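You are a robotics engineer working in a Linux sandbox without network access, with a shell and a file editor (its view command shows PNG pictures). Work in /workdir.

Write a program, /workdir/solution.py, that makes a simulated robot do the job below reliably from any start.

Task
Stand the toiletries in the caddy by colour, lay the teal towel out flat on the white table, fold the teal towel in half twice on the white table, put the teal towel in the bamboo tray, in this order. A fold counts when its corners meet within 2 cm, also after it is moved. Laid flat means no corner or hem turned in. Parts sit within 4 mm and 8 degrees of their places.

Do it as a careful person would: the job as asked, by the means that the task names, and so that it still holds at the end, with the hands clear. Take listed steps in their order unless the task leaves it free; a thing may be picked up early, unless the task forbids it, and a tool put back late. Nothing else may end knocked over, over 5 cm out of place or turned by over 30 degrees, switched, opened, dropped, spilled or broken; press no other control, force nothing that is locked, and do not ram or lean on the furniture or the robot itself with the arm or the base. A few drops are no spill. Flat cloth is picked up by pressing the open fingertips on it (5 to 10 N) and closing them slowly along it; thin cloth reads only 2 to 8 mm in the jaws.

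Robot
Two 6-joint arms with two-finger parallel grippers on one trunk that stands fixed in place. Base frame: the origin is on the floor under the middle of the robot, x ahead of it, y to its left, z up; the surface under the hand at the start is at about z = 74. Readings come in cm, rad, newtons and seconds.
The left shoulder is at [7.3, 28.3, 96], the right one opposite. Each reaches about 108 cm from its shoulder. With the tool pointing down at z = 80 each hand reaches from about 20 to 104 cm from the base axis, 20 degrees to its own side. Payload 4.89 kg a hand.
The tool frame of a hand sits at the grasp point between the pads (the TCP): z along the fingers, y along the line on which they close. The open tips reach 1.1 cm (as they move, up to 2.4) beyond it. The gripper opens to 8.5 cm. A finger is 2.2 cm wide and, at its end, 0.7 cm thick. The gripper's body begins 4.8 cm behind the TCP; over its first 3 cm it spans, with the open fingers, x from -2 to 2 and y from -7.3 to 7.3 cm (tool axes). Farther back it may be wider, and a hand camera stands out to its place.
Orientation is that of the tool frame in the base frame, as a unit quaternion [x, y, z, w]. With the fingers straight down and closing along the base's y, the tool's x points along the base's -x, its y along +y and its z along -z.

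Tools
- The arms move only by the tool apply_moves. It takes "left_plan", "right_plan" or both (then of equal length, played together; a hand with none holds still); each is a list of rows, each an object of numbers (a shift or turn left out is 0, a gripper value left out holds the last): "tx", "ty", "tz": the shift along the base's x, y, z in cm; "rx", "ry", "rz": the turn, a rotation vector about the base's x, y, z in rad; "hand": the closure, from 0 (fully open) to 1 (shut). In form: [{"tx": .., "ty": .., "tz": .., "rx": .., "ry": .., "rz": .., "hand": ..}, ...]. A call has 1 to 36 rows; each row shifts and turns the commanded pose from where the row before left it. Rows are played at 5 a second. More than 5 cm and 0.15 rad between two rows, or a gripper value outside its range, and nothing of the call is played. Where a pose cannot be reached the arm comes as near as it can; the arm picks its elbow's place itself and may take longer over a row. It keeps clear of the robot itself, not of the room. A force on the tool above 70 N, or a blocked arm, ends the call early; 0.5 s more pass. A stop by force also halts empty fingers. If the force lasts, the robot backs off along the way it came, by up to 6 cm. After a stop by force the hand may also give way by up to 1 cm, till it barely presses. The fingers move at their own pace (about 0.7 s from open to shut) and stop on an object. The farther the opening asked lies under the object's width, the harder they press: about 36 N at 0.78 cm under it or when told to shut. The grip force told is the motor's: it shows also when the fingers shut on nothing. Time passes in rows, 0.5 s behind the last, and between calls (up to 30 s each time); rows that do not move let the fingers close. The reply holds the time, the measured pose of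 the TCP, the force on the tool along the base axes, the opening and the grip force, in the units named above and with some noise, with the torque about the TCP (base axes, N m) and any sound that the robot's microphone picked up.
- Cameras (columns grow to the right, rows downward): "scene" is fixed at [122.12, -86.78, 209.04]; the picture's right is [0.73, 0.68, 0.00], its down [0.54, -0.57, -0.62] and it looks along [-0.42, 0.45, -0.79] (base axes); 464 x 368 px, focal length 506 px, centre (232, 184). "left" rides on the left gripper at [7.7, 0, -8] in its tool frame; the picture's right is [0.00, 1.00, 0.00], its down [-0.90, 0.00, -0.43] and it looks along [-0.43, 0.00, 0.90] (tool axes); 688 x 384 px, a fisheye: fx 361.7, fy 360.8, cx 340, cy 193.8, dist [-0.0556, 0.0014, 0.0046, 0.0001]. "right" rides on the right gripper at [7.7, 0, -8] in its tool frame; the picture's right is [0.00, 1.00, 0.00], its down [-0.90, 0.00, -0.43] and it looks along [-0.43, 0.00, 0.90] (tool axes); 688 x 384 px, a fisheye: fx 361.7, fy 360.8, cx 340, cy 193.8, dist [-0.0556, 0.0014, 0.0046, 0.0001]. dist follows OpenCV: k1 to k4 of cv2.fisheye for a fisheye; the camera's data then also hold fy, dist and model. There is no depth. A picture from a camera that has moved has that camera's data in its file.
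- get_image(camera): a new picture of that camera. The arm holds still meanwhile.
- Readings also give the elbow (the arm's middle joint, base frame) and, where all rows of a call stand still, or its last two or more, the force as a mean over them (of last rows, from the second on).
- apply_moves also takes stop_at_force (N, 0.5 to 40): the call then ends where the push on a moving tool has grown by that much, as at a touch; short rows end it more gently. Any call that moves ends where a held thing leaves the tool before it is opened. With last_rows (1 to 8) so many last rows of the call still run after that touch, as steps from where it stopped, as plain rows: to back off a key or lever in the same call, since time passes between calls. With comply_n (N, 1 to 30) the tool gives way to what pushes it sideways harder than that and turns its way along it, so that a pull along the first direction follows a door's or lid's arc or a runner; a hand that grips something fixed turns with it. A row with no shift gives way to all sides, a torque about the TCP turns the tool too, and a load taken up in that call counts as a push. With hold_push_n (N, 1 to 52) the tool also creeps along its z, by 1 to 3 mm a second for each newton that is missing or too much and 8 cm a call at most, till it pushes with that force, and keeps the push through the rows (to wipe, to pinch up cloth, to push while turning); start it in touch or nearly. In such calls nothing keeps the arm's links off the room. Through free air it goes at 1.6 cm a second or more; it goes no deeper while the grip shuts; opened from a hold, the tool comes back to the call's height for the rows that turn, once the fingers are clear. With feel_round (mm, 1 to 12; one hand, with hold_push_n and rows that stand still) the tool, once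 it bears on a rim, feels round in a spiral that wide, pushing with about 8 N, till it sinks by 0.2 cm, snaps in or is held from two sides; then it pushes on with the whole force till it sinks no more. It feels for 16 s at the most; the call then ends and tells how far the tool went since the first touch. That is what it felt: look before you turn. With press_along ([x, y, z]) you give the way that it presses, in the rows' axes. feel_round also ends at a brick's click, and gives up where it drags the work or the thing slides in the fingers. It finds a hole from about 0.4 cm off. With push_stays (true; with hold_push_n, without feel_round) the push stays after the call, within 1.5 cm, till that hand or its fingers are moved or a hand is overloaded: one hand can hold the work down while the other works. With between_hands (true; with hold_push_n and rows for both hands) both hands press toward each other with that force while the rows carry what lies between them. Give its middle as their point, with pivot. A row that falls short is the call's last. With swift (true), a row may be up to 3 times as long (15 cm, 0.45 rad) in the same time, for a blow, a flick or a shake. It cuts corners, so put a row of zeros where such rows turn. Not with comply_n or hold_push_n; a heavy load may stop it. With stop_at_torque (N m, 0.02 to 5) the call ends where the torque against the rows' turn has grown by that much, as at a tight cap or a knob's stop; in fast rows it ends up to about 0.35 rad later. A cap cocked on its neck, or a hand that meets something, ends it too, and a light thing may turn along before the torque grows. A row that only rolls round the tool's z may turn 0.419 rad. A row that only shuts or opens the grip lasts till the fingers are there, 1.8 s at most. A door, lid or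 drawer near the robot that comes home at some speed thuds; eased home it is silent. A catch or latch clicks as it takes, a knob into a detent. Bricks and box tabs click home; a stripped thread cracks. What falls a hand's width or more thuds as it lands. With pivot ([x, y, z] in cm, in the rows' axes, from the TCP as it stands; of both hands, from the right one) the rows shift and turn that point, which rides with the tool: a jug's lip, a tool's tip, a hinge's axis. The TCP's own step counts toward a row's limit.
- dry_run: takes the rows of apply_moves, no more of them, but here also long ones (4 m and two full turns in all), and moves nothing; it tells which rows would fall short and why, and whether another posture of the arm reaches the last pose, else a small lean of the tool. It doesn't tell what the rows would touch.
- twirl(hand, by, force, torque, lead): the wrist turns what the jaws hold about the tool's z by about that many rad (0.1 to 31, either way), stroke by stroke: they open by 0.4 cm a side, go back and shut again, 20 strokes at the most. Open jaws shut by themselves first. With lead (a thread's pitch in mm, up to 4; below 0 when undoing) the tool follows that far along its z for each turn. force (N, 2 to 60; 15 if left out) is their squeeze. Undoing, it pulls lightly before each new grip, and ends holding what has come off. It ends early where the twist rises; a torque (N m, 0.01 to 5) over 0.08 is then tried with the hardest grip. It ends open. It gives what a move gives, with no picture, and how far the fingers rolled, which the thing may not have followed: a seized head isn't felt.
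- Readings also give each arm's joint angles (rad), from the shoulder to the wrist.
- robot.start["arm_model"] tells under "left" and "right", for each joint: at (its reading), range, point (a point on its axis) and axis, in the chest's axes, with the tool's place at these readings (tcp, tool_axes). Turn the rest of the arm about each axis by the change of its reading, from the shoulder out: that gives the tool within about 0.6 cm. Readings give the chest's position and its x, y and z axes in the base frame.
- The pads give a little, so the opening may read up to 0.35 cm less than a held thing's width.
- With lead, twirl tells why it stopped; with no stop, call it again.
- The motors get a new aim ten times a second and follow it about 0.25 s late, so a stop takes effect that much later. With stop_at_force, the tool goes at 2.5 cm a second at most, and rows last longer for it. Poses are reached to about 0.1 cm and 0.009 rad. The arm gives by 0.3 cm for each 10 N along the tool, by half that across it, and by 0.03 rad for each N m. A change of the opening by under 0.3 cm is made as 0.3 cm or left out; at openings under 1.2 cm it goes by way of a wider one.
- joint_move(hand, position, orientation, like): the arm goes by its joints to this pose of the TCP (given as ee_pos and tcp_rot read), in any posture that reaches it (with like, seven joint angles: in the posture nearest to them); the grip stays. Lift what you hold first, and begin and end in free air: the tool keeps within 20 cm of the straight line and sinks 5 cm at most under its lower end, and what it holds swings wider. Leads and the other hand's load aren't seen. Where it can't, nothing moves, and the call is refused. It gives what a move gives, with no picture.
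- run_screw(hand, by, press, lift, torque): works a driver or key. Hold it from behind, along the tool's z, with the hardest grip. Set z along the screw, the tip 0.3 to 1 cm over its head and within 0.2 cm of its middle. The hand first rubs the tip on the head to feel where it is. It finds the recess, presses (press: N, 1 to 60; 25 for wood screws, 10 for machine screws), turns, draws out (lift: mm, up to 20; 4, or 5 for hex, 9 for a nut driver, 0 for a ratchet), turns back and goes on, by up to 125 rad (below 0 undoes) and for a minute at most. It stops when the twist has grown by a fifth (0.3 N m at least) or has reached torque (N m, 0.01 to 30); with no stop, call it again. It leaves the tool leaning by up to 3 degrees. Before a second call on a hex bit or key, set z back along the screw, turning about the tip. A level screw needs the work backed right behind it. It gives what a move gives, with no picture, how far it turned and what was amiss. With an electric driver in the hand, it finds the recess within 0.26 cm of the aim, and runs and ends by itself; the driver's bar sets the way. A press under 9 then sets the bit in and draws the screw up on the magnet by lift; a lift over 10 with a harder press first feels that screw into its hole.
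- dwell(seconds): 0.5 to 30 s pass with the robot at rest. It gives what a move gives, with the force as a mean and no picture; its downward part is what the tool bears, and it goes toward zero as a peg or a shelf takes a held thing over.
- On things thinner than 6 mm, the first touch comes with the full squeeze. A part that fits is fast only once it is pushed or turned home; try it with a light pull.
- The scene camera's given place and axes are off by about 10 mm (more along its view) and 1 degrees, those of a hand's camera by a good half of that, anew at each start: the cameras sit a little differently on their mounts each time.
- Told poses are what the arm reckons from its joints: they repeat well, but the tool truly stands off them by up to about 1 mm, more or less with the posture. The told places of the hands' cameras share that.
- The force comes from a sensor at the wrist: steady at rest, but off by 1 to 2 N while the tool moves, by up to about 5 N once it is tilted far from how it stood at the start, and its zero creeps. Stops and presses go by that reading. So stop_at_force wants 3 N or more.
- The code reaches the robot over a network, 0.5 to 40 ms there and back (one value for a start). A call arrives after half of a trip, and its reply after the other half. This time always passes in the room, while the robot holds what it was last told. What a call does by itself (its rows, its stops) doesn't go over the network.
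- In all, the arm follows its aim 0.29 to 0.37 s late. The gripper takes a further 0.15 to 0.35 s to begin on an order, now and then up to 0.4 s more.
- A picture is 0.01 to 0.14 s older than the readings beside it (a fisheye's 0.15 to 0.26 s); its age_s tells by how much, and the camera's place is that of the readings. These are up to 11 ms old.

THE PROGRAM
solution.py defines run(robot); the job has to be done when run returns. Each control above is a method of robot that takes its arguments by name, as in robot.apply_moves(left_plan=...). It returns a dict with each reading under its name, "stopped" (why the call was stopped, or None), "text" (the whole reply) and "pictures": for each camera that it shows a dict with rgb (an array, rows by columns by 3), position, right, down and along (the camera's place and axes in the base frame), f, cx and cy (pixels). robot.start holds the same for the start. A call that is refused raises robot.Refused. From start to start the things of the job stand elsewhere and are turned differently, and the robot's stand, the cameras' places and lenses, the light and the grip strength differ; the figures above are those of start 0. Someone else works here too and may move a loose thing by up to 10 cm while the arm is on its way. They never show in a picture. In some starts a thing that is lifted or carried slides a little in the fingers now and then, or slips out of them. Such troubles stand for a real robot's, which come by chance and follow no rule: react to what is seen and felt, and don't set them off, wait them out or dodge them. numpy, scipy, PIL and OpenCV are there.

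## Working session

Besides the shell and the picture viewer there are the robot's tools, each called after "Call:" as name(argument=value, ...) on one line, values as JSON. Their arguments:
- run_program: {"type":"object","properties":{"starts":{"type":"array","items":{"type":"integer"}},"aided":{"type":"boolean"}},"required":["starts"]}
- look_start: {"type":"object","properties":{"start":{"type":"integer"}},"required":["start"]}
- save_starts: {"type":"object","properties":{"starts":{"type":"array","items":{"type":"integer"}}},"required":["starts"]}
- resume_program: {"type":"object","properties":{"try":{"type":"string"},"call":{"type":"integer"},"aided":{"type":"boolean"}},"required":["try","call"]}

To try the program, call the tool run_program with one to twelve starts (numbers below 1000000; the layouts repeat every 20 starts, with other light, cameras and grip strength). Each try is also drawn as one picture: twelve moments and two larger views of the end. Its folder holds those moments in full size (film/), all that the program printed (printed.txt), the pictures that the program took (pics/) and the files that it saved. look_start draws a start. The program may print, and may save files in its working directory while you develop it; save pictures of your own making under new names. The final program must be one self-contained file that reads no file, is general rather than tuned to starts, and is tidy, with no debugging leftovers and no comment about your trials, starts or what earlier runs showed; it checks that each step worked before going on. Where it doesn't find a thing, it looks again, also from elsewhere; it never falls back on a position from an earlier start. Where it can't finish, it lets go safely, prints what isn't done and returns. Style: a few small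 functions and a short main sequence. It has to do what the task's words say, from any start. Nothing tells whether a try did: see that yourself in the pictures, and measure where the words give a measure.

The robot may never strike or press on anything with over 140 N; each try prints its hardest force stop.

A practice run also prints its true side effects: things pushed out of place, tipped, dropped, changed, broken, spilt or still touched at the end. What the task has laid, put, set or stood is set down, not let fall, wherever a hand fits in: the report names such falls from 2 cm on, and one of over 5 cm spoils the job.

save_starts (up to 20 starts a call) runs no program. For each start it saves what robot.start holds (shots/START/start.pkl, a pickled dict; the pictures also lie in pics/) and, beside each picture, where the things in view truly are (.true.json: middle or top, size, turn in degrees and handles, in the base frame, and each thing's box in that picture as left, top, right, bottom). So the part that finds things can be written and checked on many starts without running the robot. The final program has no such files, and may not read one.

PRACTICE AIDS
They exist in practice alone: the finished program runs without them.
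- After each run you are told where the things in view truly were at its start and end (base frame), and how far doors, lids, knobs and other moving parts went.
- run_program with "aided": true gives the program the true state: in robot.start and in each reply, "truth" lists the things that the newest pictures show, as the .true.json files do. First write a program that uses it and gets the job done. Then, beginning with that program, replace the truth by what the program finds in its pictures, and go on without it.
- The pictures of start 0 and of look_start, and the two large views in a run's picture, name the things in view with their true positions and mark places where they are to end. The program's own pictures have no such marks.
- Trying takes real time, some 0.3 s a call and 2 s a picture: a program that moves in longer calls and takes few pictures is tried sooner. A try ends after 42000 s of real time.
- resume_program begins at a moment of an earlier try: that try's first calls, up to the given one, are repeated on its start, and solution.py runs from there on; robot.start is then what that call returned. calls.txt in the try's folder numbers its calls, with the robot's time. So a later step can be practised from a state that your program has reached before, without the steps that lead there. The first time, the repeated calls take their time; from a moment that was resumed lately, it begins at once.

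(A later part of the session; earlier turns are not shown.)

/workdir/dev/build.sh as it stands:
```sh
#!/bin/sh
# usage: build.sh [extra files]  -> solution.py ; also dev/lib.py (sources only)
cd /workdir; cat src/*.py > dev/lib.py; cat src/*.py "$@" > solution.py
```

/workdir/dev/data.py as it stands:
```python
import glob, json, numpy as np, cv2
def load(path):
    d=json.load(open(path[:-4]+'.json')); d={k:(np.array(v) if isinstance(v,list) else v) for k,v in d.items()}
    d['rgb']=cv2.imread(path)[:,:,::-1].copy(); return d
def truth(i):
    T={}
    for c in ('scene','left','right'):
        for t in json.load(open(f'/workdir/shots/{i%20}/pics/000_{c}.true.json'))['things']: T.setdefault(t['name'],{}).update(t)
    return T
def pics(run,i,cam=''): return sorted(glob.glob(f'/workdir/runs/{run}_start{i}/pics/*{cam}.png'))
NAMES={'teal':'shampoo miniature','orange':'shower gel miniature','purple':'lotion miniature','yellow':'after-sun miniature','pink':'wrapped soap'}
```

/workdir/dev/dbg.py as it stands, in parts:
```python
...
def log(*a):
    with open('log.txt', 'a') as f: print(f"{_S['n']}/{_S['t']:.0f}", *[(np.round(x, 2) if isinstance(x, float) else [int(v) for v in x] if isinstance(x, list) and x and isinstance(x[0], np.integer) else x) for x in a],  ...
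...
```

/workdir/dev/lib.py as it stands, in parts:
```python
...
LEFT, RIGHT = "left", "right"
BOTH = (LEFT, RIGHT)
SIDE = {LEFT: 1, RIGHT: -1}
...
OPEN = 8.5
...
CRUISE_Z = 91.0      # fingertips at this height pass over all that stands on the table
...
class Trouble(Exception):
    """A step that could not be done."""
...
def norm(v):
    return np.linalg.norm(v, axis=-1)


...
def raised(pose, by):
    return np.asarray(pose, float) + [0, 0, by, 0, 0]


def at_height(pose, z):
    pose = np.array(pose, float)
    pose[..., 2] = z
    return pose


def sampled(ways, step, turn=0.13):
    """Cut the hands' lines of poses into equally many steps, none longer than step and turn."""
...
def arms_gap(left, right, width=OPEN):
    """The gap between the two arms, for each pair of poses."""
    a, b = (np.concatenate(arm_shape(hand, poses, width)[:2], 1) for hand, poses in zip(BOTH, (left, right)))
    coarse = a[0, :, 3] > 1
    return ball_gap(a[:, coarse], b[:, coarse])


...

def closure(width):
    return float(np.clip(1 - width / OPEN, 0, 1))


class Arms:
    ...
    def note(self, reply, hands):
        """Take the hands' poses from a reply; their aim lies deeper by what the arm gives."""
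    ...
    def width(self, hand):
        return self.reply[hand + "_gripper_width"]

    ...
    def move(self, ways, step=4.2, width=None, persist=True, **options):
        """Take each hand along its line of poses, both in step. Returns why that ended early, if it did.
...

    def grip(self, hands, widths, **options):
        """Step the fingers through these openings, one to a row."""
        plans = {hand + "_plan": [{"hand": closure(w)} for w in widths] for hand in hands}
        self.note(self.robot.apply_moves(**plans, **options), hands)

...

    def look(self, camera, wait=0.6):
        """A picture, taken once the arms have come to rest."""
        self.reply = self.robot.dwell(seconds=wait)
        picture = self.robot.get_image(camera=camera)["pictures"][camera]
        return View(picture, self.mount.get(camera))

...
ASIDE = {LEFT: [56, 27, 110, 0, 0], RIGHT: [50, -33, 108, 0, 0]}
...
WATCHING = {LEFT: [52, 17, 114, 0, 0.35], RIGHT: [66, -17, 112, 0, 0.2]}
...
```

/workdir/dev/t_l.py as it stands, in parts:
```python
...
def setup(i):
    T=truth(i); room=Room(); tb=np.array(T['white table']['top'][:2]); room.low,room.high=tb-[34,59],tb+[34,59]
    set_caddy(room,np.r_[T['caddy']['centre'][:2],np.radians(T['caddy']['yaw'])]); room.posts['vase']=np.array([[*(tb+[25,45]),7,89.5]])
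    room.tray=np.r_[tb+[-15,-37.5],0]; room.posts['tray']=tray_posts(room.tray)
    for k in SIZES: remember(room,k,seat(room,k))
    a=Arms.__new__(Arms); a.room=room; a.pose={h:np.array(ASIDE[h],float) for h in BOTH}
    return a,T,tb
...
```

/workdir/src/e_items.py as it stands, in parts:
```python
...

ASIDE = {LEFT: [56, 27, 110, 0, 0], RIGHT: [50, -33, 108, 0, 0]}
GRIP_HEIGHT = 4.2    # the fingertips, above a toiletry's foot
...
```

```bash
cd /workdir; grep -h "SEEN" runs/011_start{18,14,10,12,16,19}/log.txt | cut -c1-200; cat dev/mont.py; ls runs/011_start18/pics | tail -30 | tr '\n' ' '
```

```text
218/394 SEEN [[43.7, 0.8, 74.5], [41.0, -10.1, 74.5], [40.0, -21.0, 74.6], [45.9, -1.0, 79.2]] 0.28 80.0 306 None
236/438 SEEN [[75.1, -22.5, 74.3], [69.0, -17.8, 75.4], [40.0, 11.1, 74.3], [53.4, -0.2, 74.3]] 0.52 76.9 571 None
259/486 SEEN [[71.5, -28.8, 75.2], [63.5, -14.6, 74.3], [69.9, 22.3, 75.7], [52.6, 5.5, 74.3]] 0.46 76.9 503 None
285/540 SEEN [[75.2, -26.4, 74.3], [66.7, -3.4, 74.3], [35.5, 0.6, 75.2], [34.0, -26.4, 74.5]] 0.93 77.6 1054 None
308/592 SEEN [[39.4, -24.4, 74.3], [65.9, -24.5, 74.6], [65.9, 17.1, 74.3], [39.0, 16.3, 74.3]] 0.99 75.2 1123 [26.28 41.54 26.88 41.03]
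331/642 SEEN [[43.8, -24.5, 74.3], [70.1, -24.7, 74.9], [70.5, 15.9, 74.3], [43.7, 16.7, 74.3]] 0.99 75.3 1115 [26.07 40.67 26.7  41.08]
354/691 SEEN [[39.1, -24.1, 74.3], [65.8, -24.6, 74.8], [65.5, 16.4, 74.3], [39.0, 16.8, 74.3]] 0.99 75.3 1123 [26.32 41.23 26.48 41.27]
377/740 SEEN [[43.8, -24.3, 74.3], [69.8, -24.9, 74.3], [70.6, 15.9, 74.3], [43.6, 17.0, 74.3]] 0.99 75.6 1117 [25.86 40.81 26.89 41.29]
623/923 SEEN [[44.8, 0.8, 74.5], [38.9, -7.9, 74.7], [33.7, -19.9, 74.4], [48.7, -2.3, 80.0]] 0.28 80.0 297 None
641/968 SEEN [[45.0, -14.2, 74.3], [63.7, -15.0, 74.8], [73.7, 22.7, 76.5], [57.8, 1.1, 77.7]] 0.55 77.7 601 None
664/1018 SEEN [[47.7, -19.8, 74.3], [74.3, -26.4, 74.5], [84.2, 13.5, 74.3], [60.3, 19.9, 74.3]] 0.96 76.6 1088 None
687/1069 SEEN [[37.8, -20.0, 74.4], [63.5, -26.5, 74.4], [74.1, 13.7, 74.3], [47.6, 20.1, 74.3]] 1.0 75.3 1128 [26.02 41.65 27.14 41.52]
710/1115 SEEN [[47.9, -19.9, 74.4], [74.5, -26.2, 74.4], [84.2, 13.9, 74.3], [58.7, 20.1, 74.3]] 1.0 75.4 1125 [27.18 41.2  25.96 41.3 ]
733/1161 SEEN [[37.1, -19.8, 74.4], [63.5, -26.7, 74.3], [74.2, 13.5, 74.3], [47.9, 19.9, 74.3]] 1.0 75.0 1132 [27.08 41.65 26.79 41.29]
538/784 SEEN [[33.9, -3.4, 74.5], [34.6, -14.9, 74.3], [37.7, -26.2, 76.3], [36.6, -3.6, 78.3]] 0.28 79.2 305 None
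556/829 SEEN [[58.8, -5.5, 74.3], [41.0, 0.2, 74.4], [48.8, -0.3, 75.0], [70.6, 5.0, 74.4]] 0.4 77.6 445 None
579/883 SEEN [[51.6, 7.6, 74.5], [53.1, -20.1, 74.4], [62.7, -17.5, 75.1], [64.4, 9.6, 75.9]] 0.62 76.2 701 None
602/935 SEEN [[29.0, 10.3, 75.3], [26.9, -16.6, 74.8], [67.7, -18.5, 74.4], [68.2, 9.3, 74.3]] 0.99 75.6 1115 [41.01 27.67 39.28 26.75]
625/994 SEEN [[35.7, 10.9, 75.0], [35.2, -16.6, 74.7], [75.7, -17.5, 74.3], [76.6, 10.0, 74.3]] 1.0 75.5 1129 [40.29 27.23 40.69 27.61]
230/373 SEEN [[43.4, 6.6, 74.6], [39.3, -4.0, 74.4], [37.2, -15.6, 74.6], [48.4, 4.4, 78.3]] 0.28 80.8 294 None
248/419 SEEN [[78.0, -20.6, 74.6], [62.6, -10.3, 74.3], [42.6, 14.2, 75.2], [66.4, 1.7, 74.6]] 0.48 76.6 527 None
274/479 SEEN [[46.5, -16.2, 74.3], [47.9, 11.6, 74.3], [87.6, 10.5, 74.5], [86.6, -16.6, 75.0]] 0.96 75.5 1098 [40.23 27.04 39.68 27.51]
297/535 SEEN [[38.2, -16.2, 74.3], [38.3, 11.0, 74.3], [79.2, 11.5, 74.3], [79.5, -16.1, 74.3]] 1.0 74.8 1136 [41.12 27.63 40.82 27.05]
185/325 SEEN [[45.8, 17.0, 74.5], [41.6, 7.5, 74.6], [41.2, -7.9, 74.9], [50.1, 14.2, 79.8]] 0.26 79.8 290 None
206/374 SEEN [[71.3, -0.6, 74.4], [52.3, 5.5, 74.3], [59.7, 0.9, 75.0], [78.8, 13.4, 74.3]] 0.43 79.3 470 None
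232/430 SEEN [[62.4, 10.8, 74.7], [60.8, -16.8, 74.3], [72.0, -16.8, 75.0], [73.8, 10.2, 75.2]] 0.62 76.5 702 [25.23 27.89 24.24 27.49]
255/480 SEEN [[39.0, 11.0, 75.2], [37.7, -16.2, 75.0], [77.9, -16.9, 74.3], [78.2, 11.0, 74.3]] 0.97 76.2 1115 [40.27 27.68 39.26 27.25]
281/539 SEEN [[46.0, 12.1, 74.9], [45.4, -15.5, 74.9], [86.2, -16.5, 74.3], [86.9, 10.7, 74.4]] 1.0 75.2 1133 [40.89 27.28 40.89 27.33]
205/363 SEEN [[38.1, -2.3, 74.6], [33.4, -11.2, 74.7], [27.9, -25.6, 74.3], [42.5, -6.1, 80.1]] 0.28 80.1 299 None
223/405 SEEN [[42.5, -10.7, 74.3], [58.4, -15.3, 74.4], [82.4, 17.6, 75.1], [65.6, -2.6, 74.9]] 0.47 77.4 510 None
249/465 SEEN [[44.7, -18.2, 74.6], [68.4, -31.6, 74.3], [87.6, 4.3, 74.4], [62.1, 1.9, 74.9]] 0.87 77.6 970 None
272/521 SEEN [[32.9, -0.7, 74.8], [39.6, -27.1, 74.6], [79.3, -17.1, 74.3], [72.4, 9.8, 74.3]] 1.0 74.8 1134 [40.82 27.75 40.87 27.12]
import sys, cv2, numpy as np, os
def mont(files, out, cols=2, scale=1.0, label=True):
    ims=[]
    for f in files:
        im=cv2.imread(f) if isinstance(f,str) else f
        if scale!=1: im=cv2.resize(im,None,fx=scale,fy=scale,interpolation=cv2.INTER_AREA if scale<1 else cv2.INTER_CUBIC)
        if label and isinstance(f,str):
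            cv2.putText(im,os.path.basename(f)[:-4],(3,14),0,0.5,(0,0,0),3); cv2.putText(im,os.path.basename(f)[:-4],(3,14),0,0.5,(0,255,255),1)
        ims.append(im)
    H=max(i.shape[0] for i in ims); W=max(i.shape[1] for i in ims)
    rows=(len(ims)+cols-1)//cols
    M=np.zeros((rows*H,cols*W,3),np.uint8)
    for k,i in enumerate(ims): M[k//cols*H:k//cols*H+i.shape[0],k%cols*W:k%cols*W+i.shape[1]]=i
    cv2.imwrite(out,M)
if __name__=='__main__':
    mont(sys.argv[4:],sys.argv[1],int(sys.argv[2]),float(sys.argv[3]))
350_right.json 350_right.png 354_right.json 354_right.png 356_left.json 356_left.png 373_left.json 373_left.png 375_right.json 375_right.png 378_left.json 378_left.png 380_right.json 380_right.png 397_left.json 397_left.png 399_right.json 399_right.png 402_right.json 402_right.png 404_left.json 404_left.png 422_left.json 422_left.png 424_right.json 424_right.png 427_left.json 427_left.png 429_right.json 429_right.png 
```

```bash
cd /workdir; ls runs/011_start18/pics | grep png | sed -n '/^3[0-9][0-9]/p' | tr '\n' ' '; python3 dev/mont.py dev/m.png 2 1.0 runs/011_start18/pics/{373_left,375_right,378_left,380_right}.png
```

```text
301_left.png 303_right.png 321_left.png 323_right.png 326_right.png 329_left.png 331_right.png 348_left.png 350_right.png 354_right.png 356_left.png 373_left.png 375_right.png 378_left.png 380_right.png 397_left.png 399_right.png 
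```

View /workdir/dev/m.png

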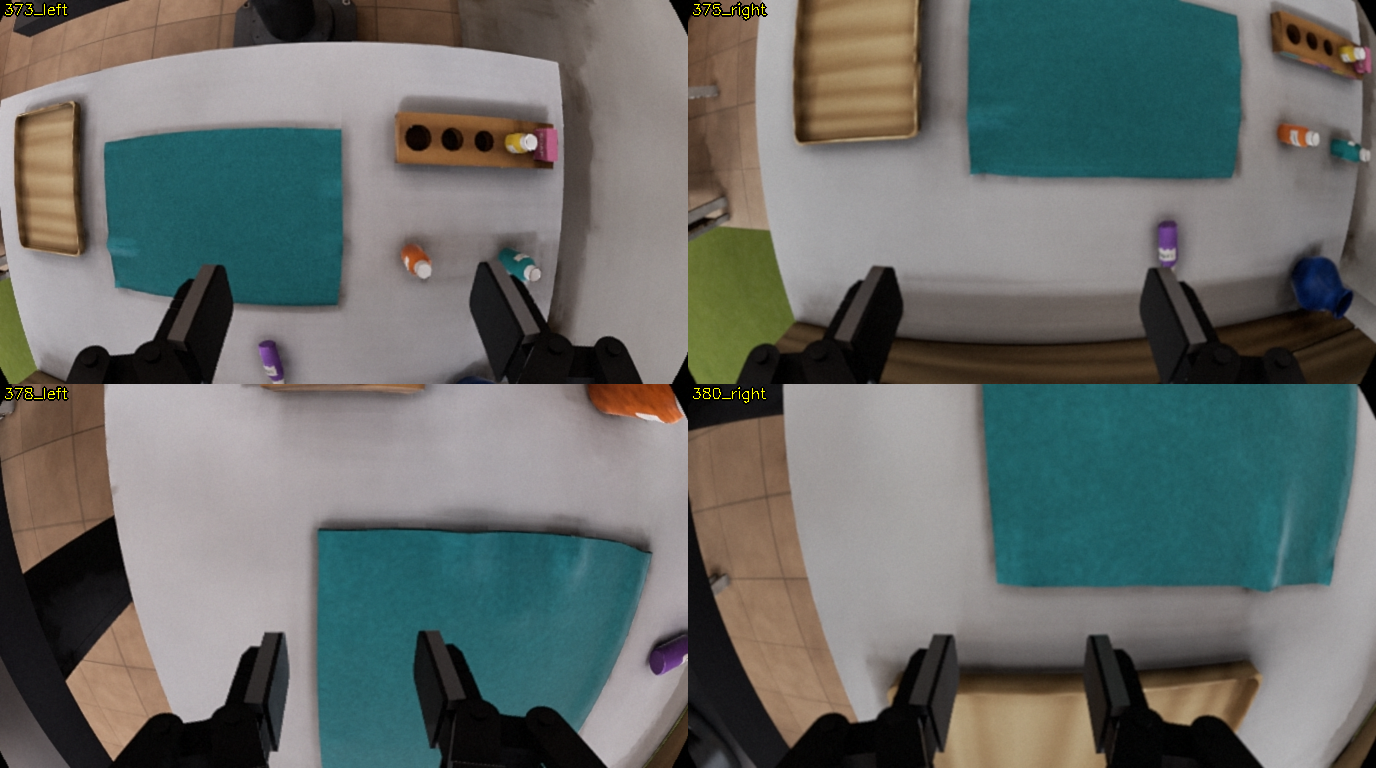

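```bash
cd /workdir; cp -r src dev/src_011; python3 - <<'E'
import re
p='src/b_move.py'; s=open(p).read()
a=s.index('    def grip(self'); b=s.index('    def look(self')
new='''    def grip(self, hands, widths, slide=(0, 0), **options):
        """Step the fingers through these openings, one to a row, sliding by so much for each cm they part."""
        shifts = np.outer(np.diff(widths, prepend=widths[0]), slide).tolist()
        rows = [{"hand": closure(width), "tx": x, "ty": y} for width, (x, y) in zip(widths, shifts)]
        self.note(self.robot.apply_moves(**{hand + "_plan": rows for hand in hands}, **options), hands)

    def clearance(self, ways, width=OPEN, others=None, ends=0):
        """The least gap on the ways of one hand or both: to each other and, but for so many legs at the ends, to the room."""
        both = {**(others or self.pose), **dict(zip(ways, sampled(list(ways.values()), 4.0, 0.25)))}
        paths = sampled([way[ends:len(way) - ends] for way in ways.values()], 4.0, 0.25)
        return min(arms_gap(both[LEFT], both[RIGHT], width).min() - 0.5,
                   *(self.room.clearance(hand, path, width).min() for hand, path in zip(ways, paths)))

    def reaches(self, ways):
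        """Whether the robot itself finds that it can follow these ways."""
        paths = sampled([np.vstack([self.pose[hand], way]) for hand, way in ways.items()], 15, 0.8)[:, 1:37]
        plans = {hand + "_plan": self.rows(hand, path)[0] for hand, path in zip(ways, paths)}
        with contextlib.suppress(self.robot.Refused):
            text = self.robot.dry_run(**plans)["text"]  #D
            if "fall short" in text: log("   dry", round(self.clearance(ways, 3, ends=1), 1), text[:200])  #D
            return "fall short" not in text  #D
            return "fall short" not in self.robot.dry_run(**plans)["text"]
        return False

    def routes(self, goals, floor):
        """Ways to the goals, up to floor, over and down: straight or by a hub, together or one hand first."""
        for hub, leader in itertools.product(HUBS, (None, *goals)[:2 * len(goals) - 1]):
            ways = {}
            for hand, goal in goals.items():
                first, last = (at_height(pose, max(pose[2], floor)) for pose in (self.pose[hand], goal))
                over = np.linspace(first, last, 4)
                if hub:
                    over[1:3, :3] = hub[0], hub[1] * SIDE[hand], max(first[2], last[2]) + hub[2]
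                waits = (0, 0) if leader is None else (0, 3) if leader == hand else (3, 0)
                ways[hand] = np.vstack([self.pose[hand], np.pad(over, (waits, (0, 0)), "edge"), goal])
            yield ways

    def travel(self, goals, floor=CRUISE_Z, width=None, step=4.2):
        """Take hands to their goals by the first way that is well clear, or else by the clearest."""
        shape = max(width or 0, *(self.width(hand) for hand in goals))
        ends = min(self.clearance({hand: way[part] for hand, way in next(self.routes(goals, floor)).items()}, shape, ends=1)
                   for part in ([0, 1, 1], [-2, -2, -1]))
        narrow = []
        for ways in self.routes(goals, floor):
            gap = self.clearance(ways, shape, ends=1)
            if gap < min(2.0, ends - 0.2):
                narrow += [(gap, ways)] * int(gap > 0.3)
            elif gap > -1 and self.reaches(ways):
                break
        else:
            ways = next((ways for _, ways in sorted(narrow, key=lambda way: -way[0])[:4] if self.reaches(ways)), None)
        stopped = self.move(ways, step, width) if ways else "there is no clear way for the hands"
        if stopped:
            raise Trouble(stopped)

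'''
s=s[:a]+new+s[b:]
s=s.replace('''def closure(width):''','''HUBS = (None, (52, 22, 0), (52, 8, 0), (42, 16, 0), (62, 16, 0), (52, 34, 0), (50, 25, 14))


def closure(width):''')
open(p,'w').write(s)
E
cat > dev/t_f.py <<'E'
import sys; sys.path.insert(0,'/workdir/dev')
import lib; lib.log=lambda *a: None
from t_l import *
for A in ({LEFT:[56,27,110,0,0],RIGHT:[50,-33,108,0,0]},{LEFT:[44,40,116,0,0],RIGHT:[44,-42,116,0,0]},{LEFT:[46,36,116,0,0],RIGHT:[46,-44,116,0,0]}):
    print([[round(setup(i)[0].room.clearance(h,[A[h]])[0],1) for i in range(0,20,2)] for h in BOTH])
for i,L,R in ((8,[33.2,-15,83.5,0,0],[78.8,-15,83.5,0,0]),(11,[37.3,-19.5,83.5,0,0],[79.7,-19.5,83.5,0,0]),(19,[40.7,-25.7,83.5,.24,0],[77.6,-16.6,83.5,.25,0]),(15,ASIDE[LEFT],[52.8,17.3,83.5,-1,0]),(9,ASIDE[LEFT],[66.7,23.3,83.5,1.0,0]),(13,ASIDE[LEFT],[62.6,26.4,83.5,1.3,0])):
    a,T,tb=setup(i); a.pose={LEFT:np.array(L,float),RIGHT:np.array(R,float)}; a.reply={'left_gripper_width':4.6,'right_gripper_width':5}
    def mv(ways,step,width):
        P=sampled([np.vstack([a.pose[h],ways[h]]) for h in ways],step); P=dict(zip(ways,P)); b={**a.pose,**P}
        print(i,list(ways),arms_gap(b[LEFT],b[RIGHT]).round(1)[:16], [a.room.clearance(h,P[h]).min().round(1) for h in P], round(time.time()-t0,1))
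        for h in ways: a.pose[h]=P[h][-1]
    a.move=mv; a.reaches=lambda w: True; t0=time.time()
    try: a.travel(WATCHING,width=OPEN)
    except Trouble as e: print(i,e)
E
sh dev/build.sh; python3 dev/t_f.py
```

```text
[[np.float64(5.9), np.float64(8.7), np.float64(5.9), np.float64(8.7), np.float64(8.7), np.float64(8.7), np.float64(8.7), np.float64(8.7), np.float64(8.7), np.float64(8.7)], [np.float64(8.7), np.float64(8.7), np.float64(8.7), np.float64(8.7), np.float64(8.7), np.float64(8.7), np.float64(8.7), np.float64(8.7), np.float64(8.7), np.float64(8.7)]]
[[np.float64(0.7), np.float64(5.7), np.float64(0.7), np.float64(8.7), np.float64(8.7), np.float64(8.7), np.float64(8.7), np.float64(5.7), np.float64(8.7), np.float64(5.7)], [np.float64(8.7), np.float64(8.7), np.float64(8.7), np.float64(8.7), np.float64(8.7), np.float64(8.7), np.float64(8.7), np.float64(8.7), np.float64(8.7), np.float64(8.7)]]
[[np.float64(3.1), np.float64(8.1), np.float64(3.1), np.float64(8.7), np.float64(8.7), np.float64(8.7), np.float64(8.7), np.float64(8.1), np.float64(8.7), np.float64(8.1)], [np.float64(8.7), np.float64(8.7), np.float64(8.7), np.float64(8.7), np.float64(8.7), np.float64(8.7), np.float64(8.7), np.float64(8.7), np.float64(8.7), np.float64(8.7)]]
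8 ['left', 'right'] [ 3.1  1.8 -0.2  2.2  5.4  9.1 13.  16.1 16.  16.6 17.8 19.6 21.1 21.3 22.2] [np.float64(6.8), np.float64(6.7)] 0.0
11 there is no clear way for the hands
19 ['left', 'right'] [ 4.7  3.5  1.6  3.4  6.   9.   8.9  8.9  9.9 11.7 14.2 17.1 18.7 20.2 22.2] [np.float64(2.9), np.float64(6.7)] 0.0
15 there is no clear way for the hands
9 there is no clear way for the hands
13 there is no clear way for the hands
```

```bash
cd /workdir; python3 - <<'E'
p='src/b_move.py'; s=open(p).read()
a=s.index('    def routes(self'); b=s.index('    def look(self')
new='''    def routes(self, goals, floor):
        """Ways to the goals, up to floor, over and down: the straight one, then ever wider detours.

        Where both hands go, one may wait for the other, or get out from under it before it rises.
        """
        chance = np.random.default_rng(0)
        for detour in np.linspace(0, 1, 250) ** 0.3:
            ways = {}
            for hand, goal in goals.items():
                first, last = (at_height(pose, max(pose[2], floor)) for pose in (self.pose[hand], goal))
                if len(goals) > 1 and detour * chance.random() > 0.4:
                    first = self.pose[hand]
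                via = first + np.clip(np.c_[[1, 2]] / 3 + detour * chance.normal(0, 0.5), 0, 1) * (last - first)
                hub = chance.normal([50, 24 * SIDE[hand], first[2]], 10)
                via[:, :3] += detour * chance.random() * (hub - via[:, :3])
                via[:, 2] = np.maximum(via[:, 2], min(first[2], last[2]))
                ways[hand] = np.vstack([self.pose[hand], first, via, last, goal])
            yield ways

    def travel(self, goals, floor=CRUISE_Z, width=None, step=4.2):
        """Take hands to their goals by the first way that is well clear, or else by the clearest."""
        shape = max(width or 0, *(self.width(hand) for hand in goals))
        straight, narrow = next(self.routes(goals, floor)), []
        at_ends = min(self.clearance({hand: straight[hand][part] for hand in goals}, shape, ends=1)
                      for part in ([0, 0, 0] if len(goals) > 1 else [0, 1, 1], [-2, -2, -1]))
        for ways in self.routes(goals, floor):
            gap = self.clearance(ways, shape, ends=1)
            if gap > np.clip(at_ends - 0.2, -1, 2) and self.reaches(ways):
                break
            narrow += [(-gap, ways)] if gap > 0.3 else []
        else:
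            ways = next((ways for _, ways in sorted(narrow, key=lambda way: way[0])[:4] if self.reaches(ways)), None)
        stopped = self.move(ways, step, width) if ways else "there is no clear way for the hands"
        if stopped:
            raise Trouble(stopped)

'''
s=s[:a]+new+s[b:]
s=s.replace('''HUBS = (None, (52, 22, 0), (52, 8, 0), (42, 16, 0), (62, 16, 0), (52, 34, 0), (50, 25, 14))


''','')
open(p,'w').write(s)
p='src/e_items.py'; s=open(p).read()
s=s.replace('ASIDE = {LEFT: [56, 27, 110, 0, 0], RIGHT: [50, -33, 108, 0, 0]}','ASIDE = {LEFT: [48, 34, 114, 0, 0], RIGHT: [48, -42, 114, 0, 0]}')
open(p,'w').write(s)
E
sh dev/build.sh; cat >> dev/t_f.py <<'E'
rng=np.random.default_rng(1)
for mode in ('two','one'):
  res=[]; ts=[]; lens=[]
  for i in range(20):
    a,T,tb=setup(i); a.reply={'left_gripper_width':4.6,'right_gripper_width':5}; a.reaches=lambda w: True
    def rp(h,lo,hi,z):
        while True:
            p=np.r_[rng.uniform(lo,hi),z,rng.uniform(-3,3),rng.choice([0,0,.3,-.3])]
            if a.room.clearance(h,[p,raised(p,-8)],4.6).min()>.3: return p
    for k in range(15):
        while True:
            P={h:rp(h,[30,-35],[88,22],83.5) for h in BOTH} if mode=='two' else {LEFT:rp(LEFT,[30,0],[88,55],91),RIGHT:np.array(ASIDE[RIGHT],float)}
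            if mode=='two' and k%3==0: P[LEFT]=np.array(ASIDE[LEFT],float)
            if arms_gap(P[LEFT],P[RIGHT],4.6)[0]>.8: break
        pairs=((P,WATCHING),(WATCHING,P)) if mode=='two' else ((P,{LEFT:rp(LEFT,[30,0],[88,55],91)}),)
        for st,go in pairs:
            a.pose={h:np.array(st[h],float) for h in BOTH}
            def mv(ways,step,width): res.append(a.clearance(ways,4.6,ends=1)); lens.append(max(norm(np.diff(w[:,:3],axis=0)).sum() for w in ways.values()))
            a.move=mv; t0=time.time()
            try: a.travel(go,floor=86 if mode=='two' else 91,width=4.6)
            except Trouble: res.append(-9); print('fail',i,st,go)
            ts.append(time.time()-t0)
  res=np.array(res); print(mode,len(res),(res<0).sum(),(res<1).sum(),(res<2).sum(),np.mean(ts).round(2),np.max(ts).round(2),np.percentile(lens,[50,90,100]))
E
python3 dev/t_f.py | tail -n +4 | cut -c1-230 | tail -30
```

```text
8 ['left', 'right'] [ 3.1  4.1  4.9  7.   9.1 11.9 15.2 17.7 18.5 20.1 22.2 23.5 25.2 26.7 25.5 24.2] [np.float64(6.8), np.float64(6.7)] 0.1
11 ['left', 'right'] [ 3.4  4.6  5.5  6.9  9.  11.8 15.2 16.6 18.  20.1 22.4 24.  25.9 27.6 26.2 24.7] [np.float64(4.7), np.float64(6.7)] 0.1
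19 ['left', 'right'] [ 4.7  5.9  6.9  7.9  9.  10.4  9.6 10.  11.3 13.4 16.2 18.6 20.3 22.3 24.  25.6] [np.float64(2.9), np.float64(6.7)] 0.1
15 ['left', 'right'] [ 8.6  6.7  5.8  7.7  9.6 11.5 12.1 12.7 13.7 15.  16.7 18.6 20.3 21.1 22.2] [np.float64(8.7), np.float64(6.7)] 0.0
9 ['left', 'right'] [12.7 12.4 12.6 12.3 12.4 13.  14.1 15.6 17.2 19.  21.1 21.7 21.1 21.1 21.4 22.2] [np.float64(4.4), np.float64(0.8)] 0.1
13 ['left', 'right'] [ 9.2  9.2  9.   8.6  8.7  9.4 10.5 12.  13.8 15.1 16.6 18.3 20.1 21.1 20.7 20.6] [np.float64(4.4), np.float64(1.2)] 0.1
fail 9 {'left': [52, 17, 114, 0, 0.35], 'right': [66, -17, 112, 0, 0.2]} {'left': array([69.8, -7. , 83.5, -1.1,  0. ]), 'right': array([32.7, 17.7, 83.5, -0.5,  0. ])}
two 600 3 35 78 0.02 1.05 [40.8 50.8 64.4]
one 300 0 16 43 0.01 0.01 [24.3 42.7 56. ]
```

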